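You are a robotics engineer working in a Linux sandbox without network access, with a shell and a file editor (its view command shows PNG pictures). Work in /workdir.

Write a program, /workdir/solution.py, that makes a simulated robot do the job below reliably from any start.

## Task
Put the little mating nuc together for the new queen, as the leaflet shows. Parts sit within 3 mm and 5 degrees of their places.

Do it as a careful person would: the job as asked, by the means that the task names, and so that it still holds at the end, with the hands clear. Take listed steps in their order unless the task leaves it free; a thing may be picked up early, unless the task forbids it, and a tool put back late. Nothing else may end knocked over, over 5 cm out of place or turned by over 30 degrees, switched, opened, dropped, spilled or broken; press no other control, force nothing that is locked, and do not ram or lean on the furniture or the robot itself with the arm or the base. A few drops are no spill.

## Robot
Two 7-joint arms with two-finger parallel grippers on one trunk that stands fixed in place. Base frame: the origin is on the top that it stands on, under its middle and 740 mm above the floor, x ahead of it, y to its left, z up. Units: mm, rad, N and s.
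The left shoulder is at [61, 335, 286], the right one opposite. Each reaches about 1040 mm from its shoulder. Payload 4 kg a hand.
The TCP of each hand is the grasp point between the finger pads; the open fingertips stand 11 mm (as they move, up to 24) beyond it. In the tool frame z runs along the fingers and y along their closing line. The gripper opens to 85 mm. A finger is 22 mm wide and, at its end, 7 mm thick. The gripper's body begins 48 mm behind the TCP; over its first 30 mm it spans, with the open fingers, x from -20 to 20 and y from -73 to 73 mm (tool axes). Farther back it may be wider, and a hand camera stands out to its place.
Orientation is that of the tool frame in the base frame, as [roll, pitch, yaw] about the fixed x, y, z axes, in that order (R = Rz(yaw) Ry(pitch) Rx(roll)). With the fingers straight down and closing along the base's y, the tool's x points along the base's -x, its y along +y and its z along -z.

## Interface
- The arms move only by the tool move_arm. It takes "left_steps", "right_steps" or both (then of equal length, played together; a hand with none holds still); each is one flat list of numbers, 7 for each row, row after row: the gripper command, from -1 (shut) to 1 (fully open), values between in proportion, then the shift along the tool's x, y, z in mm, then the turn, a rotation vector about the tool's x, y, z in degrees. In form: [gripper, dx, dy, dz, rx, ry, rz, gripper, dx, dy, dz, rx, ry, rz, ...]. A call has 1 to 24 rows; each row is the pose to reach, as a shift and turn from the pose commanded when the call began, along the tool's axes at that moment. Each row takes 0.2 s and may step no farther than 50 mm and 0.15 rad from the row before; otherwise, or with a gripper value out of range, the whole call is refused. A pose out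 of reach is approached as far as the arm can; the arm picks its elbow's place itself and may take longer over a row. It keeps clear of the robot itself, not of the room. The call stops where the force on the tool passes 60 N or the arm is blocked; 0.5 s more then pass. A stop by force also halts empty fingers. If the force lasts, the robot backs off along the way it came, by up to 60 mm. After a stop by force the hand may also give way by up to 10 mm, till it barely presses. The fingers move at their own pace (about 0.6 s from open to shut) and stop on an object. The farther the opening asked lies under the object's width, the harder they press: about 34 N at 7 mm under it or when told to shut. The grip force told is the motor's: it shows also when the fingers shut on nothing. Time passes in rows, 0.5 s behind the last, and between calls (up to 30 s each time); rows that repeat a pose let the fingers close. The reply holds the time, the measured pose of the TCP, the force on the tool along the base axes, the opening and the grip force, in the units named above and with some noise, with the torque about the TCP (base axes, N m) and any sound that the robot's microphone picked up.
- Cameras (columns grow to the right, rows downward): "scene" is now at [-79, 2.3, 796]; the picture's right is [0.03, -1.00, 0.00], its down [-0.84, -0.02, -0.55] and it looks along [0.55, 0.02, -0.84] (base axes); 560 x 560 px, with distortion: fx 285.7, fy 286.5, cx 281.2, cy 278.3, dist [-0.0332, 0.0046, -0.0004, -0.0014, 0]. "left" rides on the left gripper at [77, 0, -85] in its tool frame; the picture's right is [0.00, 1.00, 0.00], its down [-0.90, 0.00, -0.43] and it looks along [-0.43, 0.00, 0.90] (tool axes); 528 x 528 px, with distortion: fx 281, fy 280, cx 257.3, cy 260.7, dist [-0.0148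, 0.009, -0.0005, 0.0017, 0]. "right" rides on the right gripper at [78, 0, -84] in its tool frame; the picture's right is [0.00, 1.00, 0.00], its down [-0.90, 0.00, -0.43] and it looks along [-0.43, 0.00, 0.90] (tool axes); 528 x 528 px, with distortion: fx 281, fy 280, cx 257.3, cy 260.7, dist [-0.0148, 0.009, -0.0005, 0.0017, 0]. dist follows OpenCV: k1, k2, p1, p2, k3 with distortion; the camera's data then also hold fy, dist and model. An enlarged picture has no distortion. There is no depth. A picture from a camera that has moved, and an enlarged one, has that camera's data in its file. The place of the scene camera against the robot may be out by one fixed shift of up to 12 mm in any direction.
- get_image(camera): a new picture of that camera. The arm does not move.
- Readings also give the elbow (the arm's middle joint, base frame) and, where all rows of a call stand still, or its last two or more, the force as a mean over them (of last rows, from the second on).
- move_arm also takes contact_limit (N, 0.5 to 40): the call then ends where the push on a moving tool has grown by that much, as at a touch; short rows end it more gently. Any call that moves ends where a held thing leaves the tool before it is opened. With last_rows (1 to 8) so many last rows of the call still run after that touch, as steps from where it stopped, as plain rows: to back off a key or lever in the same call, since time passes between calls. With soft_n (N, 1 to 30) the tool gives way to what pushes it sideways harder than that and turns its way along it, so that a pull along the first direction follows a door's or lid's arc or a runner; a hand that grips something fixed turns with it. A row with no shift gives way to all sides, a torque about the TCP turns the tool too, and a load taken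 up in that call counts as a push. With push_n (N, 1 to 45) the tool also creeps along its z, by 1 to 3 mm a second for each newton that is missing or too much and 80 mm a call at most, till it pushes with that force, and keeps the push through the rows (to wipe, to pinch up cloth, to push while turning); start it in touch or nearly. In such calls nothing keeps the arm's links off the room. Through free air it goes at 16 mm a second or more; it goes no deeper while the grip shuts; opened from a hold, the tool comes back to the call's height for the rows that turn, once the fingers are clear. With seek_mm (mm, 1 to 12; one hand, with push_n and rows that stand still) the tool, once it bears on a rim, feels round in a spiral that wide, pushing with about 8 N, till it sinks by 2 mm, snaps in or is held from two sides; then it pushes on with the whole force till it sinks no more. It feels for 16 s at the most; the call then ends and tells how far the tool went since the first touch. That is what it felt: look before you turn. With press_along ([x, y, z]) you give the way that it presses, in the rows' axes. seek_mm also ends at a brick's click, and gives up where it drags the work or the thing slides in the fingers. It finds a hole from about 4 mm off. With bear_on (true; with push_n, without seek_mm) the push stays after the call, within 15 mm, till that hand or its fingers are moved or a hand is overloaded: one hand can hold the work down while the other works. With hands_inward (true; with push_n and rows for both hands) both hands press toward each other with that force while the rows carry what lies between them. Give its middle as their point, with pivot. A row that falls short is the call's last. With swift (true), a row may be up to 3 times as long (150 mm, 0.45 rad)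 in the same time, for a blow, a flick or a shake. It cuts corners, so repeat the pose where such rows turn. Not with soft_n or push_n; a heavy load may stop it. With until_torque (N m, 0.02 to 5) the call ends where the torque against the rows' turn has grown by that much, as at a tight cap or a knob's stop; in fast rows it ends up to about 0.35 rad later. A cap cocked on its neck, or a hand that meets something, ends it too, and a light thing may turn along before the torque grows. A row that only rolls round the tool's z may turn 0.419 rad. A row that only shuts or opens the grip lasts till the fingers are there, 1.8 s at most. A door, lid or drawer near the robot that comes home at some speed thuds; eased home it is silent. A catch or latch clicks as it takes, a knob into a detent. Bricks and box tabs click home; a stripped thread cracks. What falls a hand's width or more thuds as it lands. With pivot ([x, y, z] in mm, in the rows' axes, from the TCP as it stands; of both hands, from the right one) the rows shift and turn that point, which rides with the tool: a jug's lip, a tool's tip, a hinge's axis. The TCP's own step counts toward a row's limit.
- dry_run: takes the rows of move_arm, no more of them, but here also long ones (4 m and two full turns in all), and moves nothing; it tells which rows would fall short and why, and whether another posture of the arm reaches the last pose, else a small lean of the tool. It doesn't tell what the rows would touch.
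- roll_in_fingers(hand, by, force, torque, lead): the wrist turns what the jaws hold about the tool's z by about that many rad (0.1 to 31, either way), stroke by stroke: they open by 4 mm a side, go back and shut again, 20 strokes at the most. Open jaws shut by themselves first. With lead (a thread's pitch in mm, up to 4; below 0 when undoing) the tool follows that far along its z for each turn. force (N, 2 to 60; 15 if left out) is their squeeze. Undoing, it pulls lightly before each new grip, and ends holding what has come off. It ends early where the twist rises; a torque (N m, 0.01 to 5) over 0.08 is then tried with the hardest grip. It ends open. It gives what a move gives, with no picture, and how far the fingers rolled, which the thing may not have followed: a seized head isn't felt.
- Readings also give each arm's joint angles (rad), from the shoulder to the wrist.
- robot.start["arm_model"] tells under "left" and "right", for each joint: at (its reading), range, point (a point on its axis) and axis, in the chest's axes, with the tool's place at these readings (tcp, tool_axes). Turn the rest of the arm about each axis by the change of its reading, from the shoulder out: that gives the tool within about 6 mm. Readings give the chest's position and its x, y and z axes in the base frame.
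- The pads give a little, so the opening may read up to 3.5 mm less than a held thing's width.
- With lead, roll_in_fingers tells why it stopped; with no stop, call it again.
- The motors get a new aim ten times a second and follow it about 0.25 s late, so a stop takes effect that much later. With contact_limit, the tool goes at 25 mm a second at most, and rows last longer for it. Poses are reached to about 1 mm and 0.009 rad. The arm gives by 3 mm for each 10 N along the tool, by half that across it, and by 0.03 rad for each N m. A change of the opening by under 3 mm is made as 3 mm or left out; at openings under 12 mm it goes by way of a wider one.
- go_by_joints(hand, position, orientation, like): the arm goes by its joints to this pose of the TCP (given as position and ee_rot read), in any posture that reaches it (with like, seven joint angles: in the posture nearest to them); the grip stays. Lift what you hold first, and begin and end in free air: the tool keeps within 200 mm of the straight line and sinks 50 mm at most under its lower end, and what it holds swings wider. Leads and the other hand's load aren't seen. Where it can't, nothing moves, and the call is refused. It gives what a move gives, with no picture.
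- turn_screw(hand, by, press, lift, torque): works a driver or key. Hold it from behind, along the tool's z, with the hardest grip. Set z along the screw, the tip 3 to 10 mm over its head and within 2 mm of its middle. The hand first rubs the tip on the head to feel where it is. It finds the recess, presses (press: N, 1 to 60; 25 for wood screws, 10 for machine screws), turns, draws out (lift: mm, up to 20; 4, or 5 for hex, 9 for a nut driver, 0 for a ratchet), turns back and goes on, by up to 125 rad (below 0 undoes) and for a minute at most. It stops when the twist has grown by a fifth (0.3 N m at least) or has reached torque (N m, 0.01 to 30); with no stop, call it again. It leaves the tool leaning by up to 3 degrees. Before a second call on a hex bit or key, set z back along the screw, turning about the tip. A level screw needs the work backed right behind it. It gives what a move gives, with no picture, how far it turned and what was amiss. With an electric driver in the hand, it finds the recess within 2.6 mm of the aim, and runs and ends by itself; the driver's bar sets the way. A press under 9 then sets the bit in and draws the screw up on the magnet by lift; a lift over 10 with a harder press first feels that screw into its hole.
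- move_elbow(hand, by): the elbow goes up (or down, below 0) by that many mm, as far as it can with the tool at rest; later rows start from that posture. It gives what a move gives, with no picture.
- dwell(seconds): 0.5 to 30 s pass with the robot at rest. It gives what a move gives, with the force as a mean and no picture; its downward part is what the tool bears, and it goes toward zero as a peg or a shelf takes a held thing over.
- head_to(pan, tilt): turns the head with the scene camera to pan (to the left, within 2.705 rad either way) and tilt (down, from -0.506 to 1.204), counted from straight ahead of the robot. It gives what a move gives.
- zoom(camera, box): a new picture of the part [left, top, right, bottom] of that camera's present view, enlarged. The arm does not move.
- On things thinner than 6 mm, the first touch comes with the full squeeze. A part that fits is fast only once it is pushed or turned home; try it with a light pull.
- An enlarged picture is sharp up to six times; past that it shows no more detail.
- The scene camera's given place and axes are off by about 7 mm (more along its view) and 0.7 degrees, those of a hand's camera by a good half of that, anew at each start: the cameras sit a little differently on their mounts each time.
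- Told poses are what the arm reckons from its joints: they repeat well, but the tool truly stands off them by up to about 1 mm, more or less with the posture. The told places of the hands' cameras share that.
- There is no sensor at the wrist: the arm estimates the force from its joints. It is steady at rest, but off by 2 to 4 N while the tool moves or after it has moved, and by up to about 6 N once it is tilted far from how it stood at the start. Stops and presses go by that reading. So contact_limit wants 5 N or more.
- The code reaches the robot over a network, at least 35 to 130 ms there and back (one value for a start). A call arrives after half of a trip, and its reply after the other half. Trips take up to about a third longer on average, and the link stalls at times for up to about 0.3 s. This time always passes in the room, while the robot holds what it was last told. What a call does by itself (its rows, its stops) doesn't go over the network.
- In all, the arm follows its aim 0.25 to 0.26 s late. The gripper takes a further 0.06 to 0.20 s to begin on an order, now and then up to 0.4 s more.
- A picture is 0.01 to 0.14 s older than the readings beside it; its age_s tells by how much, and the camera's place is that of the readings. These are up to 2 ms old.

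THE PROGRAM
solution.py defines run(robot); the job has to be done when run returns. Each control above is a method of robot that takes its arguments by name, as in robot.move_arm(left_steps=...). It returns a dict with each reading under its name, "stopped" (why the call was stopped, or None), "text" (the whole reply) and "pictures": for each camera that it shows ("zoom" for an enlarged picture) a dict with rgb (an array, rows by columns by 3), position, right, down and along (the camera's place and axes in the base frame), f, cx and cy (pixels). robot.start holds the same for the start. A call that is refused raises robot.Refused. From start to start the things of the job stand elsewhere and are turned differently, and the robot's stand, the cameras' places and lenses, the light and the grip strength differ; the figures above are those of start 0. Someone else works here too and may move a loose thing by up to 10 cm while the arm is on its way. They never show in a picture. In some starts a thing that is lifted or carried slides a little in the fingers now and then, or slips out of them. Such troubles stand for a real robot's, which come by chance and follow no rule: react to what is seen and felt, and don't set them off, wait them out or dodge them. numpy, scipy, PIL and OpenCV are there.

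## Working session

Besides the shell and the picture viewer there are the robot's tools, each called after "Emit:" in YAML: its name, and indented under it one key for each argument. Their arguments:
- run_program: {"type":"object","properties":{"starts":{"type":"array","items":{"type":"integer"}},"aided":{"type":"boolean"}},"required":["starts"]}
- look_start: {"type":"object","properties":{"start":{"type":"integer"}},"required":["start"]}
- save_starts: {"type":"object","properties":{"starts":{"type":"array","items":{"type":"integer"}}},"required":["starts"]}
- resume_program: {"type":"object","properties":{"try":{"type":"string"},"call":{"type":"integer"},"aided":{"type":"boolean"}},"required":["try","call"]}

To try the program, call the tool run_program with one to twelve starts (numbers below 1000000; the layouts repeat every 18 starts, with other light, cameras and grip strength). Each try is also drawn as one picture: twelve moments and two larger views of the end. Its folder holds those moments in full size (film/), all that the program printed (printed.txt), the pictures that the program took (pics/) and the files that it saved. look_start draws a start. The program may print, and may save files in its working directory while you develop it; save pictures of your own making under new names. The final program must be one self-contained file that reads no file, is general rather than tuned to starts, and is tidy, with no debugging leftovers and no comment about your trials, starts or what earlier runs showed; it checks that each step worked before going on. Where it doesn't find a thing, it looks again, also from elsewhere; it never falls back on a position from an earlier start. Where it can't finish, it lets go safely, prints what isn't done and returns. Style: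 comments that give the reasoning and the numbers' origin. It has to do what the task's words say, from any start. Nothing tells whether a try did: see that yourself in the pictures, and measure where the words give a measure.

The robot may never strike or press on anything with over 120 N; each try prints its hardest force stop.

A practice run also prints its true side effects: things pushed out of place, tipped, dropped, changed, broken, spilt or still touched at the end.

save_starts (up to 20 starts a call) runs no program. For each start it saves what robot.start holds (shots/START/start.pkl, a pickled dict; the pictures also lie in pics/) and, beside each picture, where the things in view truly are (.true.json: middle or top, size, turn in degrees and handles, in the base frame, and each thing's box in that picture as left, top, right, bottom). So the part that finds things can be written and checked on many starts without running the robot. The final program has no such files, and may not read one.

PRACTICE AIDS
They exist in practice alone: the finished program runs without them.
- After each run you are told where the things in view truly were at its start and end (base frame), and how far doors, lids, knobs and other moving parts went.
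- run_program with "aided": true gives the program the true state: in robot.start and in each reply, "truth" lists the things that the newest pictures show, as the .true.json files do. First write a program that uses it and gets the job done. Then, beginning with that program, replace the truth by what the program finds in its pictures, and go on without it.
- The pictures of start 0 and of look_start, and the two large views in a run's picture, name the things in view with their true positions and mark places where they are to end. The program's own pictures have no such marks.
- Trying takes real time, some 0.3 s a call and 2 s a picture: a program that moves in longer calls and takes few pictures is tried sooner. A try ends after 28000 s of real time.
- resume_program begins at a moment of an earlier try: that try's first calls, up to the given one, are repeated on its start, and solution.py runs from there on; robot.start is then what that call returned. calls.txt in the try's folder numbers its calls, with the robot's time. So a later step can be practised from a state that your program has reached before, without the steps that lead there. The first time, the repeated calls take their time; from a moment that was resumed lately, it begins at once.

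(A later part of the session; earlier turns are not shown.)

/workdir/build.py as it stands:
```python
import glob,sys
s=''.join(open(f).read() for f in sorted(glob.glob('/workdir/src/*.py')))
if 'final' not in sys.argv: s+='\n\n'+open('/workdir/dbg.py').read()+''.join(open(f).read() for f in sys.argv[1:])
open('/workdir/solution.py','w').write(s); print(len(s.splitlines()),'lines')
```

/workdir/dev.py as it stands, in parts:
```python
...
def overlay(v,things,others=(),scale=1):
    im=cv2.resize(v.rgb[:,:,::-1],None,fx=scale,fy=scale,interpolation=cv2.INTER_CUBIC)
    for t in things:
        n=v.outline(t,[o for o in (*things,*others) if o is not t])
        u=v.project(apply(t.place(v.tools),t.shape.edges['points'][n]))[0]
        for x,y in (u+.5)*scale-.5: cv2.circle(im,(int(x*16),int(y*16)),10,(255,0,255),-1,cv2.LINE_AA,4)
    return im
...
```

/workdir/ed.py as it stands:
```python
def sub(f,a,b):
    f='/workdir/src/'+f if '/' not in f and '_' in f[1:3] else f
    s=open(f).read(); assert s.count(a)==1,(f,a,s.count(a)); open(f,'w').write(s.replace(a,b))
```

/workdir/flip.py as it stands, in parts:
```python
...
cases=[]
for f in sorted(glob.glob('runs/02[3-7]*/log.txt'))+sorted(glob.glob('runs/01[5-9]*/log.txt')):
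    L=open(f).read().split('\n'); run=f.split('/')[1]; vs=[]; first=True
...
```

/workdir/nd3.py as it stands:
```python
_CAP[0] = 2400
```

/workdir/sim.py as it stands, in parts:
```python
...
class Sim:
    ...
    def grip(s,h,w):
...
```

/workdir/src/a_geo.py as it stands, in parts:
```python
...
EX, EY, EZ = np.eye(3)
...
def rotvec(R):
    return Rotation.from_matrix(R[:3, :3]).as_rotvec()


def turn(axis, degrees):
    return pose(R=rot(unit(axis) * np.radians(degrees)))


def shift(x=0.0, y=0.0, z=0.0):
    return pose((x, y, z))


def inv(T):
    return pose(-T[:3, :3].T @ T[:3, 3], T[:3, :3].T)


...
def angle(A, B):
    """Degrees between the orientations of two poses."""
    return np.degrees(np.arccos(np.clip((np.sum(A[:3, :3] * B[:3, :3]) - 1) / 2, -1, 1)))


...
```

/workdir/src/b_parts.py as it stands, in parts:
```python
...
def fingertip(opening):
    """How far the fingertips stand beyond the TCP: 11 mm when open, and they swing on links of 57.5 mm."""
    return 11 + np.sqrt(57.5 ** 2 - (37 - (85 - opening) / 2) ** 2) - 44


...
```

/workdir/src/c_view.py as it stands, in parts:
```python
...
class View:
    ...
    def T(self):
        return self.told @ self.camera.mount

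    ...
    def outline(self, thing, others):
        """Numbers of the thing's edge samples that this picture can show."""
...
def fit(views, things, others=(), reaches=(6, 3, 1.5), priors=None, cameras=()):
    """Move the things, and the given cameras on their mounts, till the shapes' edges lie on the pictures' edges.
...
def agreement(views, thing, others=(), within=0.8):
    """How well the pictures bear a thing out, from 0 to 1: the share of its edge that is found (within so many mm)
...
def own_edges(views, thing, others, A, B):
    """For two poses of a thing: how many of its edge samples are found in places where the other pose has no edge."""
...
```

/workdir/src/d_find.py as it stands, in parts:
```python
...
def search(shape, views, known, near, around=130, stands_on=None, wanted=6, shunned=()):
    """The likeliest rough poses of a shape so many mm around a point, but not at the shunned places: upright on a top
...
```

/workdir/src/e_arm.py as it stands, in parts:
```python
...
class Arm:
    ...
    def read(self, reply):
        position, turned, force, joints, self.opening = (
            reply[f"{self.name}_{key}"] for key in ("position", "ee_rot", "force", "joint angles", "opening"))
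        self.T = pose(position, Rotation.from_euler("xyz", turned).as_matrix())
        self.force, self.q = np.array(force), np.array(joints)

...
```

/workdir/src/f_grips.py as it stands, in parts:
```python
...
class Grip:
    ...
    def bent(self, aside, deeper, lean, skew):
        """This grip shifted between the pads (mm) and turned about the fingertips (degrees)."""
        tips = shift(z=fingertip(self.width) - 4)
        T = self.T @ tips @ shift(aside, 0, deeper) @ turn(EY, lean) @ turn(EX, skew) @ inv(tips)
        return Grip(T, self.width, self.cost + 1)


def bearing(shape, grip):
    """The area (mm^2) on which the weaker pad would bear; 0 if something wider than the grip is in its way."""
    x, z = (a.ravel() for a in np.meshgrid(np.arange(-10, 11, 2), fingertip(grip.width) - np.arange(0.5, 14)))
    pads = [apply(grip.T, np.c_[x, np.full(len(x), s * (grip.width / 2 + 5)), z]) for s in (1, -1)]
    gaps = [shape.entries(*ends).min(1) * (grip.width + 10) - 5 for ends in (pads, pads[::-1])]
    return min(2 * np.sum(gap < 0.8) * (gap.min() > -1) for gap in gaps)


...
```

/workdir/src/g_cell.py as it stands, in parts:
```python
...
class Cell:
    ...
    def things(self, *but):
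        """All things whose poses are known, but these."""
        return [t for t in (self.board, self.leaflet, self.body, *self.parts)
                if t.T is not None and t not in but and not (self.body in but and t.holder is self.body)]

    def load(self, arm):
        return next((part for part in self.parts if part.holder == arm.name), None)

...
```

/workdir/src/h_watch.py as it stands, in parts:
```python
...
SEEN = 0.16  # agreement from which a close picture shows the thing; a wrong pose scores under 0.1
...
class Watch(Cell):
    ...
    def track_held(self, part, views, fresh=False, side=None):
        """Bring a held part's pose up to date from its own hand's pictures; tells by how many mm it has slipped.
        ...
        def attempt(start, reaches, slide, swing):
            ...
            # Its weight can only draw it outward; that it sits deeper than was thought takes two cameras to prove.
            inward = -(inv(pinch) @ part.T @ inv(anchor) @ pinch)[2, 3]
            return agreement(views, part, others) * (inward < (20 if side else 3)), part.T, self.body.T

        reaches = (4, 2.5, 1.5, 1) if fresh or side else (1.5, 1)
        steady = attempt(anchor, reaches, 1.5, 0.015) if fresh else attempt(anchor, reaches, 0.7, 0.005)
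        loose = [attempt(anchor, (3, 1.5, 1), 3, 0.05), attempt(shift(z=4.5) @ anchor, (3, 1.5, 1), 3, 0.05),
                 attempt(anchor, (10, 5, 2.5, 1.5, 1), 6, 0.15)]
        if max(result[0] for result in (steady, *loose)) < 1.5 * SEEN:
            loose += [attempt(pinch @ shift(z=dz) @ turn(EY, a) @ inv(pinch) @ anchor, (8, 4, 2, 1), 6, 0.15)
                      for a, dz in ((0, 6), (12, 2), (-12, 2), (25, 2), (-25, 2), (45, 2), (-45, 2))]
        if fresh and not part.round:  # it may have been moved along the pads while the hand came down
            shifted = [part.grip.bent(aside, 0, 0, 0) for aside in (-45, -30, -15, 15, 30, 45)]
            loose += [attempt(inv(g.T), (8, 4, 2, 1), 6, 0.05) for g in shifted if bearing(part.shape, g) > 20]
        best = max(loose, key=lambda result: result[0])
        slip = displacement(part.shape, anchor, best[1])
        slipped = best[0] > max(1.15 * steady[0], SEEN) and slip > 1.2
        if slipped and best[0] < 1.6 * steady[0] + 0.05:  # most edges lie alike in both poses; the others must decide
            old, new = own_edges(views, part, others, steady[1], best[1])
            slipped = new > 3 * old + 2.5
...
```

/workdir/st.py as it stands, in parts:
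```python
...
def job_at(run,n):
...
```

View /workdir/m.png

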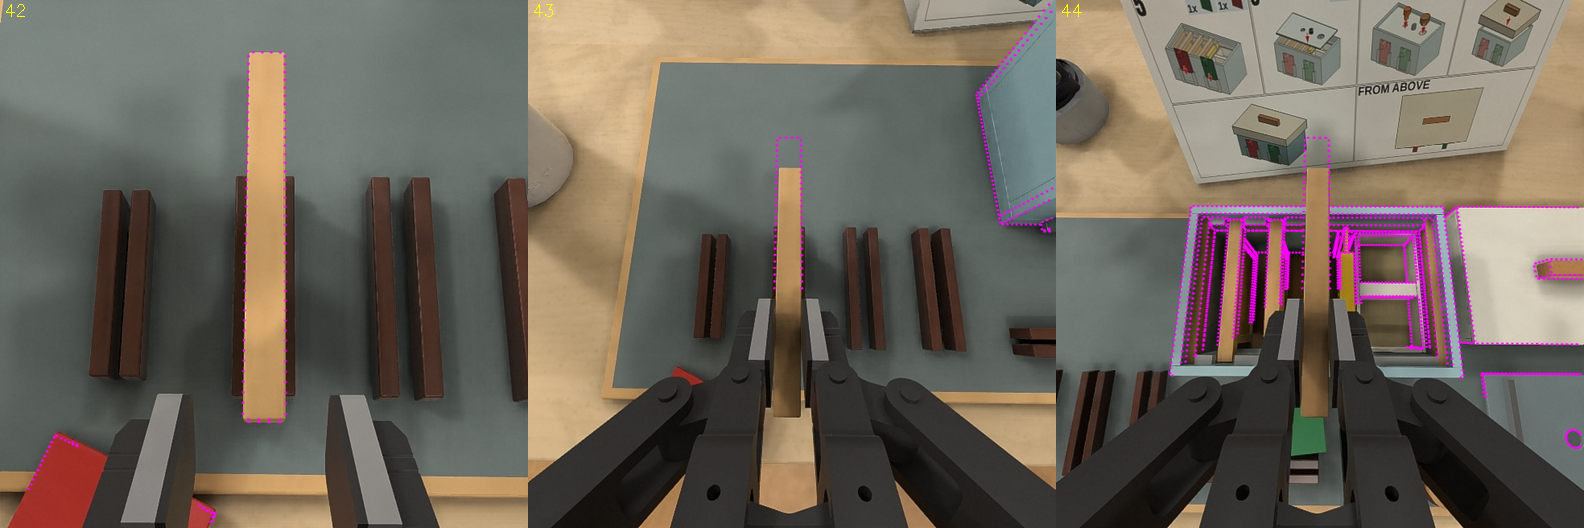

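```bash
cd /workdir && export OMP_NUM_THREADS=1 OPENBLAS_NUM_THREADS=1; cat > q40.py <<'E'
from st import *
job,v=job_at('027_start131',43); p=job.load(job.arms['right']); a0=p.T; others=job.things()
pinch=shift(z=fingertip(12)-5); ims=[]
def att(start,reaches,slide,swing):
    p.T=start; fit([v],[p],others,reaches,{p:(start,[slide,.3,slide,.004,swing,.004])}); d=inv(pinch)@p.T@inv(a0)@pinch
    return round(agreement([v],p,others),3),np.round(d[:3,3],1),round(np.degrees(rotvec(d))[1],1),own_edges([v],p,others,a0,p.T).round(1)
print('steady',att(a0,(4,2.5,1.5,1),1.5,.015))
print('loose',att(a0,(10,5,2.5,1.5,1),6,.15))
for a,dz in ((0,6),(12,2),(-12,2),(25,2),(-25,2)): print(a,dz,att(pinch@shift(z=dz)@turn(EY,a)@inv(pinch)@a0,(8,4,2,1),6,.15))
for s in (-15,15): g=p.grip.bent(s,0,0,0); print('aside',s,bearing(p.shape,g),att(inv(g.T),(8,4,2,1),6,.05))
E
python q40.py; python - <<'E'
import glob,re,collections
C=collections.defaultdict(list)
for f in sorted(glob.glob('/workdir/runs/02[4-7]*/log.txt')):
    t=open(f).read()
    for m in re.finditer(r'view \d+ \w+ pick\n   track ([a-z ]+) ([\d.]+) d[\d.]+ (SLIP)?.*slid',t): C[m.group(1)].append(float(m.group(2)))
import numpy as np
for k,v in C.items(): print(k,len(v),np.percentile(v,[0,5,25,50,90]).round(2))
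E
```

```text
steady (np.float64(0.285), array([-0.1, -0.1,  0.1]), np.float64(-0.0), array([0., 0.]))
loose (np.float64(0.309), array([0.3, 0.1, 3.4]), np.float64(-2.0), array([0. , 0.4]))
0 6 (np.float64(0.353), array([-3.1,  0.1,  6.8]), np.float64(0.3), array([0., 0.]))
12 2 (np.float64(0.208), array([-0.6, -0.2,  3.1]), np.float64(11.2), array([0. , 1.3]))
-12 2 (np.float64(0.536), array([0.4, 0.2, 2.7]), np.float64(-15.2), array([ 0. , 10.6]))
25 2 (np.float64(0.123), array([-0.3, -0.1,  2.5]), np.float64(25.2), array([6.4, 1.1]))
-25 2 (np.float64(0.448), array([1.1, 0.1, 0.7]), np.float64(-22.9), array([ 5. , 13.2]))
aside -15 168 (np.float64(0.15), array([14.2, -0.1,  1.3]), np.float64(0.2), array([0. , 0.9]))
aside 15 20 (np.float64(0.587), array([-14.6,   0.2,   1. ]), np.float64(-0.0), array([0. , 3.9]))
queen excluder 50 [0.21 0.33 0.4  0.43 0.5 ]
feeder 51 [0.25 0.44 0.5  0.56 0.62]
comb frame 146 [0.26 0.43 0.5  0.54 0.66]
vent slide 56 [0.33 0.36 0.48 0.62 0.76]
entrance slide 50 [0.18 0.48 0.6  0.66 0.81]
crown board 47 [0.67 0.68 0.72 0.74 0.79]
cork 47 [0.3  0.35 0.44 0.47 0.52]
cell plug 49 [0.23 0.24 0.36 0.41 0.5 ]
roof 50 [0.28 0.43 0.51 0.54 0.58]
```

```bash
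cd /workdir && export OMP_NUM_THREADS=1 OPENBLAS_NUM_THREADS=1; python - <<'E'
from ed import sub
sub('h_watch.py','''        if max(result[0] for result in (steady, *loose)) < 1.5 * SEEN:
            loose += [attempt(pinch @ shift(z=dz) @ turn(EY, a) @ inv(pinch) @ anchor, (8, 4, 2, 1), 6, 0.15)
                      for a, dz in ((0, 6), (12, 2), (-12, 2), (25, 2), (-25, 2), (45, 2), (-45, 2))]
''','''        agreed = max(result[0] for result in (steady, *loose)) / SEEN  # the poorer, the farther it may have swung
        swings = [(12, 2), (-12, 2)] * int(agreed < 2.5)
        swings += [(0, 6), (25, 2), (-25, 2), (45, 2), (-45, 2)] * int(agreed < 1.5)
        loose += [attempt(pinch @ shift(z=dz) @ turn(EY, a) @ inv(pinch) @ anchor, (8, 4, 2, 1), 6, 0.15)
                  for a, dz in swings]
''')
E
cat > held.py <<'E'
from st import *
import glob,re,io,contextlib
cases=[]
for f in sorted(glob.glob('runs/02[4-7]*/log.txt')):
    t=open(f).read(); run=f.split('/')[1]
    for m in re.finditer(r'view (\d+) (\w+) (\w+).*\n   track ([a-z ]+) ([\d.]+) d[\d.]+ (SLIP)?.*slid',t):
        if 0.2<float(m.group(5))<0.4 and not m.group(6) and 'JOINT' not in m.group(0): cases.append((run,int(m.group(1)),m.group(2),m.group(3),m.group(5)))
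k,K=int(sys.argv[1]),int(sys.argv[2]); print(len(cases))
for run,n,h,who,sc in cases[k::K]:
    with contextlib.redirect_stdout(io.StringIO()): job,v=job_at(run,n)
    p=job.load(job.arms[h])
    if p is None: continue
    a=p.T; s=job.track_held(p,[v])
    if s: print(run,n,p.name,who,sc,'-> %.2f slip %.1f ang %.1f'%(agreement([v],p,job.things()),s,angle(a,p.T)),flush=True)
E
(timeout 560 python held.py 0 2 > f0.txt 2>&1 & timeout 560 python held.py 1 2 > f1.txt 2>&1; wait); cat f0.txt f1.txt
```

```text
498
025_start96 55 vent slide hand_over 0.22 -> 0.32 slip 14.2 ang 16.5
027_start131 43 comb frame pick 0.29 -> 0.54 slip 28.5 ang 15.2
498
027_start131 44 comb frame sight 0.28 -> 0.57 slip 26.5 ang 12.8
```

```bash
cd /workdir && export OMP_NUM_THREADS=1 OPENBLAS_NUM_THREADS=1; awk 'length>120' src/*.py; python build.py nd3.py; python -c "import ast;ast.parse(open('solution.py').read())"
```

```text
2419 lines
```

Emit:
run_program:
  starts: [138,139,140,141,142,143,147,149,151,153,158,160]

```text
start 138: the program ran to its end; ended at 494 s after 307 calls; force stops 0; side effects: none; picture: runs/028_start138/film.png
truly, at the start (base frame, mm): nuc body middle [423.0, 66.0, 63.0], turned -178.0 degrees; queen excluder middle [551.0, -243.0, 52.0], turned 91.0 degrees; fondant feeder middle [387.0, -212.0, 46.0], turned -113.0 degrees; comb frame middle [547.0, -70.0, 48.0], turned 91.0 degrees; comb frame middle [549.0, -128.0, 48.0], turned 91.0 degrees; comb frame middle [550.0, -186.0, 48.0], turned 91.0 degrees; entrance slide middle [438.0, -96.0, 12.0], turned 153.0 degrees; vent slide middle [432.0, 193.0, 12.0], turned -82.0 degrees; crown board middle [551.0, 381.0, 28.0], turned 91.0 degrees; cell plug middle [565.0, 171.0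, 26.0], turned -74.0 degrees; feed hole cork middle [586.0, 224.0, 33.0], turned 91.0 degrees; nuc roof middle [385.0, 377.0, 36.0], turned 91.0 degrees; nuc board middle [469.0, 104.0, 16.0], turned 91.0 degrees; nuc leaflet middle [169.0, 58.0, 133.0], turned 91.0 degrees
truly, at the end (base frame, mm): nuc body middle [423.0, 66.0, 63.0], turned -178.0 degrees; comb frame middle [495.0, 64.0, 67.0], turned 2.0 degrees; comb frame middle [459.0, 63.0, 67.0], turned 2.0 degrees; entrance slide middle [467.0, 145.0, 54.0], turned -178.0 degrees; vent slide middle [372.0, 142.0, 54.0], turned -178.0 degrees; crown board middle [423.0, 62.0, 117.0], turned -178.0 degrees; cell plug middle [441.0, 62.0, 109.0], turned -72.0 degrees; feed hole cork middle [360.0, 60.0, 114.0], turned 92.0 degrees; nuc roof middle [423.0, 61.0, 133.0], turned 2.0 degrees; red t-shirt middle [182.0, 566.0, 32.0], its own corners (two of the hem, then the upper outer ends) [[261.0, 570.0, 1.0], [189.0, 562.0, 1.0], [133.0, 664.0, 1.0], [237.0, 489.0, 1.0]], the middle of its top edge [98.0, 588.0, 5.0], 20% lying open
The queen excluder is in.
The feeder is in.
The comb frame is in.
The comb frame is in.
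The comb frame is in.
The vent slide is in.
The entrance slide is in.
The crown board is in.
The cork is in.
The cell plug is in.
The roof is in.
The nuc is put together.

start 139: the program ran to its end; ended at 599 s after 356 calls; force stops 0; side effects: none; picture: runs/028_start139/film.png
truly, at the start (base frame, mm): nuc body middle [419.0, 88.0, 63.0], turned 48.0 degrees; queen excluder middle [289.0, -264.0, 52.0], turned 46.0 degrees; fondant feeder middle [146.0, -56.0, 44.0], turned -50.0 degrees; comb frame middle [409.0, -139.0, 48.0], turned 46.0 degrees; comb frame middle [369.0, -181.0, 48.0], turned 46.0 degrees; comb frame middle [329.0, -223.0, 48.0], turned 46.0 degrees; entrance slide middle [594.0, -38.0, 21.0], turned 104.0 degrees; vent slide middle [509.0, -38.0, 21.0], turned -175.0 degrees; crown board middle [731.0, 176.0, 28.0], turned 46.0 degrees; cell plug middle [567.0, 1.0, 26.0], turned -47.0 degrees; feed hole cork middle [645.0, 41.0, 33.0], turned 46.0 degrees; nuc roof middle [612.0, 291.0, 36.0], turned 46.0 degrees; nuc leaflet middle [256.0, 244.0, 133.0], turned 42.0 degrees; nuc board middle [477.0, 39.0, 16.0], turned 46.0 degrees
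truly, at the end (base frame, mm): nuc body middle [418.0, 89.0, 63.0], turned 47.0 degrees; comb frame middle [367.0, 38.0, 67.0], turned 47.0 degrees; comb frame middle [391.0, 65.0, 67.0], turned 47.0 degrees; entrance slide middle [443.0, 1.0, 54.0], turned 47.0 degrees; vent slide middle [507.0, 71.0, 54.0], turned 47.0 degrees; crown board middle [415.0, 91.0, 117.0], turned 47.0 degrees; cell plug middle [403.0, 77.0, 109.0], turned -47.0 degrees; feed hole cork middle [458.0, 138.0, 114.0], turned 47.0 degrees; nuc roof middle [415.0, 90.0, 133.0], turned 48.0 degrees; nuc leaflet middle [256.0, 244.0, 133.0], turned 42.0 degrees; red t-shirt middle [599.0, 554.0, 32.0], its own corners (two of the hem, then the upper outer ends) [[658.0, 502.0, 1.0], [601.0, 546.0, 1.0], [634.0, 659.0, 1.0], [584.0, 461.0, 1.0]], the middle of its top edge [556.0, 629.0, 5.0], 20% lying open
The queen excluder is in.
The feeder is in.
The comb frame is in.
The comb frame is in.
The comb frame is in.
Trying again: the vent slide is not where it was
Trying again: the right hand got no proper grip on the vent slide
The vent slide is in.
The entrance slide is in.
The crown board is in.
The cork is in.
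The cell plug is in.
The roof is in.
The nuc is put together.

start 140: the program ran to its end; ended at 558 s after 336 calls; force stops 0; side effects: none; picture: runs/028_start140/film.png
truly, at the start (base frame, mm): nuc body middle [423.0, 82.0, 63.0], turned 79.0 degrees; queen excluder middle [544.0, -241.0, 52.0], turned 91.0 degrees; fondant feeder middle [404.0, -141.0, 46.0], turned 92.0 degrees; comb frame middle [540.0, -67.0, 48.0], turned 91.0 degrees; comb frame middle [541.0, -125.0, 48.0], turned 91.0 degrees; comb frame middle [543.0, -183.0, 48.0], turned 91.0 degrees; entrance slide middle [633.0, -67.0, 9.0], turned -137.0 degrees; vent slide middle [588.0, 89.0, 46.0], turned 91.0 degrees; crown board middle [544.0, 383.0, 28.0], turned 91.0 degrees; cell plug middle [546.0, 87.0, 26.0], turned -19.0 degrees; feed hole cork middle [579.0, 227.0, 33.0], turned 91.0 degrees; nuc roof middle [378.0, 380.0, 36.0], turned 91.0 degrees; nuc leaflet middle [178.0, 24.0, 133.0], turned 90.0 degrees; nuc board middle [462.0, 106.0, 16.0], turned 91.0 degrees
truly, at the end (base frame, mm): nuc body middle [423.0, 81.0, 63.0], turned 78.0 degrees; queen excluder middle [425.0, 108.0, 64.0], turned 78.0 degrees; fondant feeder middle [432.0, 145.0, 58.0], turned 78.0 degrees; comb frame middle [405.0, 12.0, 67.0], turned 78.0 degrees; comb frame middle [411.0, 48.0, 67.0], turned 78.0 degrees; comb frame middle [418.0, 83.0, 67.0], turned -102.0 degrees; entrance slide middle [489.0, 18.0, 54.0], turned 78.0 degrees; vent slide middle [509.0, 112.0, 54.0], turned 78.0 degrees; crown board middle [419.0, 82.0, 117.0], turned 78.0 degrees; cell plug middle [415.0, 64.0, 109.0], turned -14.0 degrees; feed hole cork middle [431.0, 144.0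, 114.0], turned 79.0 degrees; nuc roof middle [418.0, 82.0, 133.0], turned 79.0 degrees; red t-shirt middle [182.0, 566.0, 32.0], its own corners (two of the hem, then the upper outer ends) [[261.0, 570.0, 1.0], [189.0, 562.0, 1.0], [133.0, 664.0, 1.0], [237.0, 489.0, 1.0]], the middle of its top edge [98.0, 588.0, 5.0], 20% lying open
The queen excluder is in.
The feeder is in.
The comb frame is in.
The comb frame is in.
The comb frame is in.
The vent slide is in.
The entrance slide is in.
The crown board is in.
The cork is in.
The cell plug is in.
The roof is in.
The nuc is put together.

start 141: the program ran to its end; ended at 678 s after 402 calls; force stops 0; side effects: none; picture: runs/028_start141/film.png
truly, at the start (base frame, mm): nuc body middle [461.0, 59.0, 63.0], turned -148.0 degrees; queen excluder middle [277.0, -275.0, 52.0], turned 45.0 degrees; fondant feeder middle [179.0, -71.0, 46.0], turned 36.0 degrees; comb frame middle [400.0, -152.0, 48.0], turned 45.0 degrees; comb frame middle [359.0, -193.0, 48.0], turned 45.0 degrees; comb frame middle [317.0, -234.0, 48.0], turned 45.0 degrees; entrance slide middle [505.0, -171.0, 12.0], turned -48.0 degrees; vent slide middle [545.0, -79.0, 46.0], turned 45.0 degrees; crown board middle [727.0, 157.0, 28.0], turned 45.0 degrees; cell plug middle [590.0, -25.0, 28.0], turned 45.0 degrees; feed hole cork middle [639.0, 23.0, 33.0], turned 45.0 degrees; nuc roof middle [610.0, 274.0, 36.0], turned 45.0 degrees; nuc board middle [470.0, 25.0, 16.0], turned 45.0 degrees; nuc leaflet middle [284.0, 284.0, 133.0], turned 38.0 degrees
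truly, at the end (base frame, mm): nuc body middle [461.0, 59.0, 63.0], turned -148.0 degrees; comb frame middle [525.0, 94.0, 67.0], turned 32.0 degrees; comb frame middle [495.0, 75.0, 67.0], turned 32.0 degrees; entrance slide middle [460.0, 151.0, 54.0], turned -148.0 degrees; vent slide middle [379.0, 99.0, 54.0], turned -148.0 degrees; crown board middle [463.0, 56.0, 117.0], turned -148.0 degrees; cell plug middle [479.0, 65.0, 109.0], turned 33.0 degrees; feed hole cork middle [411.0, 22.0, 114.0], turned 32.0 degrees; nuc roof middle [464.0, 55.0, 133.0], turned 32.0 degrees; nuc leaflet middle [284.0, 284.0, 133.0], turned 38.0 degrees; red t-shirt middle [599.0, 554.0, 32.0], its own corners (two of the hem, then the upper outer ends) [[659.0, 502.0, 1.0], [601.0, 546.0, 1.0], [634.0, 659.0, 1.0], [584.0, 461.0, 1.0]], the middle of its top edge [556.0, 629.0, 5.0], 20% lying open
The queen excluder is in.
The feeder is in.
The comb frame is in.
Trying again: the comb frame has left the fingers
Trying again: the comb frame has left the fingers
Trying again: the right hand got no proper grip on the comb frame
Trying again: the comb frame has left the fingers
The comb frame is in.
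The comb frame is in.
The vent slide is in.
The entrance slide is in.
The crown board is in.
The cork is in.
The cell plug is in.
The roof is in.
The nuc is put together.

start 142: the program ran to its end; ended at 501 s after 315 calls; force stops 0; side effects: none; picture: runs/028_start142/film.png
truly, at the start (base frame, mm): nuc body middle [438.0, 65.0, 63.0], turned -176.0 degrees; queen excluder middle [540.0, -248.0, 52.0], turned 90.0 degrees; fondant feeder middle [408.0, -266.0, 46.0], turned 52.0 degrees; comb frame middle [540.0, -75.0, 48.0], turned 90.0 degrees; comb frame middle [540.0, -133.0, 48.0], turned 90.0 degrees; comb frame middle [540.0, -191.0, 48.0], turned 90.0 degrees; entrance slide middle [618.0, 138.0, 13.0], turned 138.0 degrees; vent slide middle [445.0, 204.0, 12.0], turned 120.0 degrees; crown board middle [553.0, 375.0, 28.0], turned 90.0 degrees; cell plug middle [529.0, 182.0, 26.0], turned 126.0 degrees; feed hole cork middle [585.0, 218.0, 33.0], turned 90.0 degrees; nuc roof middle [387.0, 375.0, 36.0], turned 90.0 degrees; nuc leaflet middle [170.0, -2.0, 133.0], turned 94.0 degrees; nuc board middle [465.0, 100.0, 16.0], turned 90.0 degrees
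truly, at the end (base frame, mm): nuc body middle [438.0, 65.0, 63.0], turned -176.0 degrees; queen excluder middle [412.0, 60.0, 64.0], turned 4.0 degrees; comb frame middle [511.0, 66.0, 67.0], turned 4.0 degrees; comb frame middle [474.0, 64.0, 67.0], turned 3.0 degrees; comb frame middle [439.0, 61.0, 67.0], turned 4.0 degrees; entrance slide middle [480.0, 145.0, 54.0], turned -177.0 degrees; vent slide middle [385.0, 139.0, 54.0], turned -176.0 degrees; crown board middle [439.0, 61.0, 117.0], turned -176.0 degrees; cell plug middle [457.0, 62.0, 109.0], turned 126.0 degrees; feed hole cork middle [376.0, 57.0, 114.0], turned 93.0 degrees; nuc roof middle [438.0, 60.0, 133.0], turned 4.0 degrees; red t-shirt middle [182.0, 566.0, 32.0], its own corners (two of the hem, then the upper outer ends) [[261.0, 570.0, 1.0], [189.0, 562.0, 1.0], [133.0, 664.0, 1.0], [237.0, 489.0, 1.0]], the middle of its top edge [98.0, 588.0, 5.0], 20% lying open
The queen excluder is in.
Trying again: the feeder has left the fingers
The feeder is in.
The comb frame is in.
The comb frame is in.
The comb frame is in.
The vent slide is in.
The entrance slide is in.
The crown board is in.
The cork is in.
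The cell plug is in.
The roof is in.
The nuc is put together.

start 143: the program ran to its end; ended at 579 s after 353 calls; force stops 0; side effects: none; picture: runs/028_start143/film.png
truly, at the start (base frame, mm): nuc body middle [391.0, 3.0, 63.0], turned -104.0 degrees; queen excluder middle [540.0, -348.0, 52.0], turned 90.0 degrees; fondant feeder middle [400.0, -306.0, 46.0], turned 119.0 degrees; comb frame middle [540.0, -175.0, 48.0], turned 90.0 degrees; comb frame middle [540.0, -233.0, 48.0], turned 90.0 degrees; comb frame middle [540.0, -291.0, 48.0], turned 90.0 degrees; entrance slide middle [607.0, -115.0, 17.0], turned 106.0 degrees; vent slide middle [525.0, -9.0, 12.0], turned 147.0 degrees; crown board middle [553.0, 275.0, 28.0], turned 90.0 degrees; cell plug middle [585.0, 50.0, 28.0], turned 90.0 degrees; feed hole cork middle [585.0, 118.0, 33.0], turned 90.0 degrees; nuc roof middle [387.0, 275.0, 36.0], turned 90.0 degrees; nuc board middle [465.0, 0.0, 16.0], turned 90.0 degrees; nuc leaflet middle [158.0, -35.0, 133.0], turned 90.0 degrees
truly, at the end (base frame, mm): nuc body middle [391.0, 3.0, 63.0], turned -103.0 degrees; comb frame middle [411.0, 72.0, 67.0], turned 77.0 degrees; comb frame middle [404.0, 37.0, 67.0], turned 77.0 degrees; entrance slide middle [327.0, 67.0, 54.0], turned -103.0 degrees; vent slide middle [304.0, -26.0, 54.0], turned -103.0 degrees; crown board middle [395.0, 2.0, 117.0], turned -103.0 degrees; cell plug middle [399.0, 20.0, 109.0], turned 77.0 degrees; feed hole cork middle [381.0, -59.0, 114.0], turned 77.0 degrees; nuc roof middle [395.0, 0.0, 133.0], turned 77.0 degrees; red t-shirt middle [182.0, 466.0, 32.0], its own corners (two of the hem, then the upper outer ends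) [[261.0, 470.0, 1.0], [189.0, 462.0, 1.0], [133.0, 564.0, 1.0], [237.0, 389.0, 1.0]], the middle of its top edge [98.0, 488.0, 5.0], 20% lying open
The queen excluder is in.
The feeder is in.
The comb frame is in.
Trying again: the comb frame has left the fingers
The comb frame is in.
The comb frame is in.
The vent slide is in.
The entrance slide is in.
The crown board is in.
The cork is in.
The cell plug is in.
The roof is in.
The nuc is put together.

start 147: the simulator could not run this start; take another

start 149: the program ran to its end; ended at 473 s after 304 calls; force stops 0; side effects: none; picture: runs/028_start149/film.png
truly, at the start (base frame, mm): nuc body middle [438.0, 57.0, 63.0], turned 45.0 degrees; queen excluder middle [277.0, -275.0, 52.0], turned 45.0 degrees; fondant feeder middle [139.0, -83.0, 46.0], turned 38.0 degrees; comb frame middle [400.0, -152.0, 48.0], turned 45.0 degrees; comb frame middle [359.0, -193.0, 48.0], turned 45.0 degrees; comb frame middle [317.0, -234.0, 48.0], turned 45.0 degrees; entrance slide middle [346.0, -344.0, 7.0], turned 112.0 degrees; vent slide middle [503.0, -33.0, 18.0], turned 51.0 degrees; crown board middle [727.0, 157.0, 28.0], turned 45.0 degrees; cell plug middle [590.0, -25.0, 28.0], turned 45.0 degrees; feed hole cork middle [639.0, 23.0, 33.0], turned 45.0 degrees; nuc roof middle [610.0, 274.0, 36.0], turned 45.0 degrees; nuc board middle [470.0, 25.0, 16.0], turned 45.0 degrees; nuc leaflet middle [267.0, 280.0, 133.0], turned 52.0 degrees
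truly, at the end (base frame, mm): nuc body middle [438.0, 57.0, 63.0], turned 45.0 degrees; comb frame middle [385.0, 9.0, 67.0], turned 45.0 degrees; comb frame middle [410.0, 34.0, 67.0], turned 45.0 degrees; comb frame middle [435.0, 60.0, 67.0], turned 45.0 degrees; entrance slide middle [458.0, -32.0, 54.0], turned 45.0 degrees; vent slide middle [527.0, 36.0, 54.0], turned 45.0 degrees; crown board middle [435.0, 59.0, 117.0], turned 45.0 degrees; cell plug middle [424.0, 47.0, 109.0], turned 44.0 degrees; feed hole cork middle [480.0, 104.0, 114.0], turned 45.0 degrees; nuc roof middle [436.0, 59.0, 133.0], turned 45.0 degrees; nuc leaflet middle [267.0, 280.0, 133.0], turned 52.0 degrees; red t-shirt middle [599.0, 554.0, 32.0], its own corners (two of the hem, then the upper outer ends) [[659.0, 502.0, 1.0], [601.0, 546.0, 1.0], [634.0, 659.0, 1.0], [584.0, 461.0, 1.0]], the middle of its top edge [556.0, 629.0, 5.0], 20% lying open
The queen excluder is in.
The feeder is in.
The comb frame is in.
The comb frame is in.
The comb frame is in.
The vent slide is in.
The entrance slide is in.
The crown board is in.
The cork is in.
The cell plug is in.
The roof is in.
The nuc is put together.

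start 151: the program ran to its end; ended at 655 s after 358 calls; force stops 0; side effects: none; picture: runs/028_start151/film.png
truly, at the start (base frame, mm): nuc body middle [419.0, 0.0, 63.0], turned 90.0 degrees; queen excluder middle [540.0, -348.0, 52.0], turned 90.0 degrees; fondant feeder middle [379.0, -372.0, 46.0], turned -117.0 degrees; comb frame middle [540.0, -175.0, 48.0], turned 90.0 degrees; comb frame middle [540.0, -233.0, 48.0], turned 90.0 degrees; comb frame middle [540.0, -291.0, 48.0], turned 90.0 degrees; entrance slide middle [591.0, -95.0, 46.0], turned 90.0 degrees; vent slide middle [546.0, 10.0, 22.0], turned -19.0 degrees; crown board middle [553.0, 275.0, 28.0], turned 90.0 degrees; cell plug middle [530.0, 97.0, 26.0], turned -128.0 degrees; feed hole cork middle [585.0, 118.0, 33.0], turned 90.0 degrees; nuc roof middle [387.0, 275.0, 36.0], turned 90.0 degrees; nuc leaflet middle [163.0, -47.0, 133.0], turned 88.0 degrees; nuc board middle [465.0, 0.0, 16.0], turned 90.0 degrees
truly, at the end (base frame, mm): nuc body middle [418.0, 0.0, 63.0], turned 90.0 degrees; queen excluder middle [416.0, 25.0, 64.0], turned 90.0 degrees; comb frame middle [414.0, -72.0, 67.0], turned 90.0 degrees; comb frame middle [414.0, -37.0, 67.0], turned 89.0 degrees; comb frame middle [413.0, 0.0, 67.0], turned 89.0 degrees; entrance slide middle [496.0, -48.0, 54.0], turned 90.0 degrees; vent slide middle [496.0, 47.0, 54.0], turned 90.0 degrees; crown board middle [414.0, 0.0, 117.0], turned 89.0 degrees; cell plug middle [415.0, -18.0, 109.0], turned -139.0 degrees; feed hole cork middle [415.0, 63.0, 114.0], turned 90.0 degrees; nuc roof middle [415.0, 0.0, 133.0], turned 90.0 degrees; red t-shirt middle [182.0, 466.0, 32.0],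 its own corners (two of the hem, then the upper outer ends) [[261.0, 470.0, 1.0], [189.0, 462.0, 1.0], [133.0, 564.0, 1.0], [237.0, 389.0, 1.0]], the middle of its top edge [98.0, 488.0, 5.0], 20% lying open
The queen excluder is in.
The feeder is in.
The comb frame is in.
The comb frame is in.
The comb frame is in.
Trying again: the vent slide can't be put in as it was held
Trying again: the left hand got no proper grip on the vent slide
Trying again: the vent slide can't be put in as it was held
The vent slide is in.
The entrance slide is in.
The crown board is in.
The cork is in.
The cell plug is in.
The roof is in.
The nuc is put together.

start 153: the program ran to its end; ended at 625 s after 374 calls; force stops 0; side effects: none; picture: runs/028_start153/film.png
truly, at the start (base frame, mm): nuc body middle [419.0, 100.0, 63.0], turned 90.0 degrees; queen excluder middle [540.0, -248.0, 52.0], turned 90.0 degrees; fondant feeder middle [374.0, -213.0, 46.0], turned -172.0 degrees; comb frame middle [540.0, -75.0, 48.0], turned 90.0 degrees; comb frame middle [540.0, -133.0, 48.0], turned 90.0 degrees; comb frame middle [540.0, -191.0, 48.0], turned 90.0 degrees; entrance slide middle [424.0, -85.0, 12.0], turned -71.0 degrees; vent slide middle [538.0, 108.0, 12.0], turned 2.0 degrees; crown board middle [553.0, 375.0, 28.0], turned 90.0 degrees; cell plug middle [520.0, 168.0, 26.0], turned -38.0 degrees; feed hole cork middle [585.0, 218.0, 33.0], turned 90.0 degrees; nuc roof middle [395.0, 382.0, 36.0], turned 93.0 degrees; nuc board middle [465.0, 100.0, 16.0], turned 90.0 degrees; nuc leaflet middle [178.0, 19.0, 133.0], turned 86.0 degrees
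truly, at the end (base frame, mm): nuc body middle [419.0, 100.0, 63.0], turned 90.0 degrees; comb frame middle [415.0, 28.0, 67.0], turned 90.0 degrees; entrance slide middle [497.0, 52.0, 54.0], turned 90.0 degrees; vent slide middle [497.0, 148.0, 54.0], turned 90.0 degrees; crown board middle [416.0, 100.0, 117.0], turned 90.0 degrees; cell plug middle [416.0, 82.0, 109.0], turned -58.0 degrees; feed hole cork middle [416.0, 163.0, 114.0], turned 91.0 degrees; nuc roof middle [415.0, 100.0, 133.0], turned 90.0 degrees; red t-shirt middle [182.0, 566.0, 32.0], its own corners (two of the hem, then the upper outer ends) [[261.0, 570.0, 1.0], [189.0, 562.0, 1.0], [133.0, 664.0, 1.0], [237.0, 489.0, 1.0]], the middle of its top edge [98.0, 588.0, 5.0], 20% lying open
The queen excluder is in.
The feeder is in.
The comb frame is in.
The comb frame is in.
The comb frame is in.
Trying again: there is no way to the vent slide's place
Trying again: the vent slide can't be put in as it was held
The vent slide is in.
The entrance slide is in.
The crown board is in.
The cork is in.
The cell plug is in.
The roof is in.
The nuc is put together.

start 158: the program ran to its end; ended at 472 s after 295 calls; force stops 0; side effects: none; picture: runs/028_start158/film.png
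truly, at the start (base frame, mm): nuc body middle [423.0, 82.0, 63.0], turned 79.0 degrees; queen excluder middle [544.0, -241.0, 52.0], turned 91.0 degrees; fondant feeder middle [404.0, -141.0, 46.0], turned 92.0 degrees; comb frame middle [540.0, -67.0, 48.0], turned 91.0 degrees; comb frame middle [541.0, -125.0, 48.0], turned 91.0 degrees; comb frame middle [543.0, -183.0, 48.0], turned 91.0 degrees; entrance slide middle [633.0, -67.0, 9.0], turned -137.0 degrees; vent slide middle [588.0, 89.0, 46.0], turned 91.0 degrees; crown board middle [544.0, 383.0, 28.0], turned 91.0 degrees; cell plug middle [546.0, 87.0, 26.0], turned -19.0 degrees; feed hole cork middle [579.0, 227.0, 33.0], turned 91.0 degrees; nuc roof middle [378.0, 380.0, 36.0], turned 91.0 degrees; nuc board middle [462.0, 106.0, 16.0], turned 91.0 degrees; nuc leaflet middle [178.0, 24.0, 133.0], turned 90.0 degrees
truly, at the end (base frame, mm): nuc body middle [423.0, 82.0, 63.0], turned 78.0 degrees; fondant feeder middle [433.0, 144.0, 58.0], turned 78.0 degrees; comb frame middle [404.0, 12.0, 67.0], turned 78.0 degrees; comb frame middle [411.0, 47.0, 67.0], turned 79.0 degrees; entrance slide middle [490.0, 19.0, 54.0], turned 78.0 degrees; vent slide middle [509.0, 113.0, 54.0], turned 78.0 degrees; crown board middle [419.0, 81.0, 117.0], turned 78.0 degrees; cell plug middle [416.0, 64.0, 109.0], turned -18.0 degrees; feed hole cork middle [432.0, 143.0, 114.0], turned 78.0 degrees; nuc roof middle [420.0, 81.0, 133.0], turned 78.0 degrees; red t-shirt middle [182.0, 566.0, 32.0], its own corners (two of the hem, then the upper outer ends) [[261.0, 570.0, 1.0], [189.0, 562.0, 1.0], [133.0, 664.0, 1.0], [237.0, 489.0, 1.0]], the middle of its top edge [98.0, 588.0, 5.0], 20% lying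 open
The queen excluder is in.
The feeder is in.
The comb frame is in.
The comb frame is in.
The comb frame is in.
The vent slide is in.
The entrance slide is in.
The crown board is in.
The cork is in.
The cell plug is in.
The roof is in.
The nuc is put together.

start 160: the program ran to its end; ended at 524 s after 324 calls; force stops 0; side effects: none; picture: runs/028_start160/film.png
truly, at the start (base frame, mm): nuc body middle [438.0, 65.0, 63.0], turned -176.0 degrees; queen excluder middle [540.0, -248.0, 52.0], turned 90.0 degrees; fondant feeder middle [408.0, -266.0, 46.0], turned 52.0 degrees; comb frame middle [540.0, -75.0, 48.0], turned 90.0 degrees; comb frame middle [540.0, -133.0, 48.0], turned 90.0 degrees; comb frame middle [540.0, -191.0, 48.0], turned 90.0 degrees; entrance slide middle [618.0, 138.0, 13.0], turned 138.0 degrees; vent slide middle [445.0, 204.0, 12.0], turned 120.0 degrees; crown board middle [553.0, 375.0, 28.0], turned 90.0 degrees; cell plug middle [529.0, 182.0, 26.0], turned 126.0 degrees; feed hole cork middle [585.0, 218.0, 33.0], turned 90.0 degrees; nuc roof middle [387.0, 375.0, 36.0], turned 90.0 degrees; nuc leaflet middle [170.0, -2.0, 133.0], turned 94.0 degrees; nuc board middle [465.0, 100.0, 16.0], turned 90.0 degrees
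truly, at the end (base frame, mm): nuc body middle [438.0, 65.0, 63.0], turned -176.0 degrees; comb frame middle [510.0, 66.0, 67.0], turned 4.0 degrees; comb frame middle [475.0, 63.0, 67.0], turned 4.0 degrees; entrance slide middle [481.0, 145.0, 54.0], turned -176.0 degrees; vent slide middle [385.0, 139.0, 54.0], turned -176.0 degrees; crown board middle [438.0, 61.0, 117.0], turned -176.0 degrees; cell plug middle [457.0, 61.0, 109.0], turned 123.0 degrees; feed hole cork middle [376.0, 56.0, 114.0], turned 93.0 degrees; nuc roof middle [437.0, 60.0, 133.0], turned 3.0 degrees; red t-shirt middle [182.0, 566.0, 32.0], its own corners (two of the hem, then the upper outer ends) [[261.0, 570.0, 1.0], [189.0, 562.0, 1.0], [133.0, 664.0, 1.0], [237.0, 489.0, 1.0]], the middle of its top edge [98.0, 588.0, 5.0], 20% lying open
The queen excluder is in.
The feeder is in.
The comb frame is in.
The comb frame is in.
The comb frame is in.
The vent slide is in.
The entrance slide is in.
The crown board is in.
The cork is in.
The cell plug is in.
Trying again: the left hand got no proper grip on the roof
The roof is in.
The nuc is put together.
```

```bash
cd /workdir && export OMP_NUM_THREADS=1 OPENBLAS_NUM_THREADS=1; cp -r src bak_028; cat > scan.py <<'E'
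import glob,re,sys,numpy as np
for pat in sys.argv[1:]:
  for f in sorted(glob.glob('runs/%s*/log.txt'%pat)):
    last={}
    for l in open(f):
        if re.match(r'#\d+ t\d+',l):
            a=l.split(); F=np.array([float(x) for x in re.search(r'F \[([^]]*)\]',l).group(1).split()]); e=np.array([float(x) for x in re.search(r'err \[([^]]*)\]',l).group(1).split()])
            if np.linalg.norm(F)>14 or (a[3].startswith('travel') and np.linalg.norm(e)>5): print(f[5:-8],a[0],a[2],a[3][:40],'F',F,'err',e)
E
python scan.py 027 028; python lg.py 028_start153 5 40 all | cut -c1-220 | tail -7;  python lg.py 028_start160 10 40 all | cut -c1-220 | tail -9; python lg.py 028_start151 5-7 60 | cut -c1-200 | grep -v "best\|let_go\|set_down"
```

```text
027_start132 #282 l feel_to<lower<try_entry<seat_part F [-2.6  3.3 13.7] err [ 0.5 -0.4  4.9]
027_start134 #274 l feel_to<lower<try_entry<seat_part F [-5.   0.5 13.2] err [0.2 0.1 5.9]
028_start141 #107 l travel<insert F [-0.3  0.4 -1. ] err [ -56.7 -115.9   -1.1]
028_start141 #126 l travel<hand_over F [-0.4 -0.6 -2.1] err [ 33.1  -7.5 -30.1]
028_start141 #170 l travel<pick F [-1.1 -1.5 -1.8] err [-3.9 -0.2 -9.4]
#176 t324 r feel_to n=5 err [1. 0. 0.1] 0.14 F [-0.5 0.5 0.7] o25.8 
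#177 t325 r jaws n=1 err [-0.5 -0.1 -0.1] 0.29 F [-0.8 0.3 1. ] o14.4 
#178 t327 l jaws n=1 err [-1. -0.4 0. ] 0.11 F [ 0.9 -0.3 -0.6] o60.0 
#179 t329 l hand_over n=4 err [ 0.4 0.3 -0.7] 0.08 F [ 0.3 0.3 -1. ] o60.0 
#180 t332 l travel<park n=11 err [-0.4 -0.9 0.3] 0.43 F [-0.2 0.6 -0.9] o60.0  v60r 0.26 d51.0 SLIP 51.0 slid (12.0 -0.0 10.0|-0.0 -44.6 -0.0) inbody (-146.0 54.1 222.6|73.5 -7.5 -79.5)
!!!! Trouble("there is no way to the vent slide's place")

== plan roof left w 16 32 cost 0.0 (0.0 0.0 61.4|180.0 0.0 0.0) lean 0 0.1s
#282 t463 l travel<reach_for n=10 err [-2.1 -0.7 0.3] 0.48 F [-0.8 -0.6 0.4] o32.0  v98l 0.56 d0.7 (387.1 375.2 8.8|0.2 -0.1 -90.1) inbody (30.8 -317.1 -0.6|0.1 -0.1 86.2)
#284 t464 l close_on n=2 err [ 1.1 -0.2 -0.4] 0.32 F [-0.1 -0.7 0.9] o32.0 
#285 t466 l feel_to n=5 err [-0.2 0.6 0. ] 0.11 F [-0.4 0.2 -0.5] o32.0 
#286 t467 l jaws n=1 err [-0.1 0. 0. ] 0.00 F [-0.5 0.1 -0.4] o0.0 
#287 t468 l jaws n=1 err [ 0.1 -0.1 1. ] 0.00 F [ 0. -0.6 -0.5] o32.0 
#288 t469 l close_on n=3 err [-0.4 0.4 -0.8] 0.31 F [-1.3 -0.5 -0.1] o32.0 
!!!! Trouble('the left hand got no proper grip on the roof')


vent slide v50l v51l v52l
== no plan 1.9s
== plan vent slide left w 74 85 cost 6.0 (26.9 0.8 38.1|95.7 -0.0 -55.4) lean 8 17.9s
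#149 t296 l travel<reach_for n=32 err [-0.1 0.8 -0.8] 0.19 F [0.3 1.8 1.7] o85.3  v53l 0.62 d0.9 (550.0 47.6 29.3|90.6 -50.4 -19.1) inbody (47.7 -135.7 20.4|90.5 -50.4 -109.0)
#151 t297 l close_on n=2 err [-0.5 0.4 -0.8] 0.32 F [ 0.9 0.8 -0.6] o85.3 
#152 t299 l feel_to n=5 err [ 0.1 -0.2 0.4] 0.00 F [ 0.8 -0.4 1.9] o85.3 
#153 t301 l jaws n=1 err [ 0.2 -0.4 0.9] 0.42 F [ 1. -0.2 3.1] o74.9 
#154 t302 l feel_to n=3 err [-0.4 -0.5 -1.1] 0.13 F [0.6 1.3 0.3] o74.9 
#155 t303 l travel n=1 err [ 0.7 -0.3 0.6] 0.62 F [ 0.3 -0.7 0.7] o74.9  v54l 0.44 d0.7 slid (-0.5 0.1 1.0|-0.0 -0.5 0.0) inbody (47.1 -135.9 48.7|90.9 -49.7 -109.2)
!!!! Trouble("the vent slide can't be put in as it was held")

vent slide v55r v56r v57r
== no plan 1.0s
== plan vent slide right w 3.0 19.0 cost 6.8 (33.7 1.6 43.3|175.5 89.7 0.0) lean 35 17.3s
#173 t366 r travel<reach_for n=41 err [0.5 0.6 0.5] 0.29 F [-1.7 1.5 1. ] o19.2  v58r 0.67 d0.2 (347.9 -255.8 28.6|89.5 -50.4 128.7) inbody (-255.9 66.1 20.1|89.6 -50.4 38.7)
#175 t368 r close_on n=2 err [-0.2 -1.1 -0.7] 0.29 F [-2.2 0.5 1. ] o19.2 
#176 t369 r feel_to n=5 err [0.4 0.5 0.7] 0.49 F [-1. 1.1 0.2] o19.2 
#177 t370 r jaws n=1 err [ 0.1 -0.6 0.7] 0.29 F [ 0.1 -0.4 2.9] o3.1 
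#178 t371 r feel_to n=3 err [-0.6 0.7 -0.6] 0.40 F [-1.3 1.1 0.2] o2.9 
#179 t372 r travel n=1 err [ 0.2 -0.4 0.2] 0.29 F [-2.2 0.6 1.2] o2.9  v59r 0.17 d0.1 slid (0.2 -0.1 0.9|-0.0 0.1 -0.0) inbody (-257.1 65.2 48.1|89.6 -50.2 38.7)
#183 t384 r travel n=50 err [-0.7 0.1 -0.4] 0.48 F [-0.4 1.6 0.7] o2.9  v60r 0.25 d49.2 SLIP 49.2 slid (11.3 -0.2 9.1|-0.0 -46.4 -0.0) inbody (205.1 45.6 180.9|-7.0 1.2 168.7)
#185 t387 l travel n=6 err [-0.6 -0.1 0.2] 0.30 F [ 0.8 0.8 -0.8] o25.5  v61l 0.10 d8.9 (366.7 202.1 188.7|-5.6 0.4 -112.9) inbody (202.2 47.6 179.8|-5.6 0.3 157.2)
#187 t388 l close_on n=3 err [-0.2 -0.2 0.2] 0.25 F [ 1.9 -0.4 0.4] o25.5 
#188 t390 l feel_to n=5 err [ 0.3 -0.1 -0.5] 0.11 F [1.2 0.4 1.3] o25.5 
#189 t390 l jaws n=1 err [0. 0.1 0. ] 0.00 F [1.2 0.2 1.3] o0.0 
#190 t392 l jaws n=1 err [0. 0. 0.] 0.00 F [1.2 0.4 1.2] o26.0 
#191 t393 l close_on n=3 err [0.1 0.1 0.6] 0.27 F [ 0.3 0.3 -0.8] o26.0 
!!!! Trouble('the left hand got no proper grip on the vent slide')

vent slide
!!!! Trouble("the vent slide can't be put in as it was held")
```

```bash
cd /workdir && export OMP_NUM_THREADS=1 OPENBLAS_NUM_THREADS=1; cat > big.py <<'E'
from st import *
import glob,re,io,contextlib
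ims=[]
for f in sorted(glob.glob('runs/02[3-8]*/log.txt'))+sorted(glob.glob('runs/01[5-9]*/log.txt')):
    t=open(f).read(); run=f.split('/')[1]
    for m in re.finditer(r'view (\d+) (\w+) (\w+).*\n   track ([a-z ]+) ([\d.]+) d[\d.]+ SLIP ([\d.]+) +slid \((\S+) (\S+) (\S+)\|(\S+) (\S+) (\S+)\)',t):
        if abs(float(m.group(11)))<19 or float(m.group(6))<15: continue
        n=int(m.group(1))
        with contextlib.redirect_stdout(io.StringIO()): job,v=job_at(run,n)
        p=job.load(job.arms[m.group(2)]); new=p.T
        old=v.state[3+job.parts.index(p)][0]; o=job.things()
        p.T=old; fit([v],[p],o,(4,2.5,1.5,1),{p:(old,[1.5,.3,1.5,.004,.015,.004])}); old=p.T; so=agreement([v],p,o); no=len(v.outline(p,job.things(p)))
        p.T=new; nn=len(v.outline(p,job.things(p)))
        print(len(ims),run,n,p.name,m.group(3),'ang',m.group(11),'old %.2f new %s'%(so,m.group(5)),'outline',no,nn,'own',own_edges([v],p,o,old,new).round(1))
        im=overlay(v,[p],job.things(p))[60:420,110:410].copy(); cv2.putText(im,str(len(ims)),(2,20),0,.7,(0,255,255),2); ims.append(im)
ims+=[ims[0]*0]*(-len(ims)%5)
cv2.imwrite('m.png',np.vstack([np.hstack(ims[i:i+5]) for i in range(0,len(ims),5)]))
E
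python big.py
```

```text
0 026_start112 83 entrance slide hand_over ang -43.0 old 0.10 new 0.23 outline 75 21 own [20.4  4.8]
1 028_start151 60 vent slide hand_over ang -46.4 old 0.09 new 0.25 outline 97 66 own [6.5 7.2]
2 028_start153 60 vent slide hand_over ang -44.6 old 0.02 new 0.26 outline 73 21 own [1.6 4.6]
```

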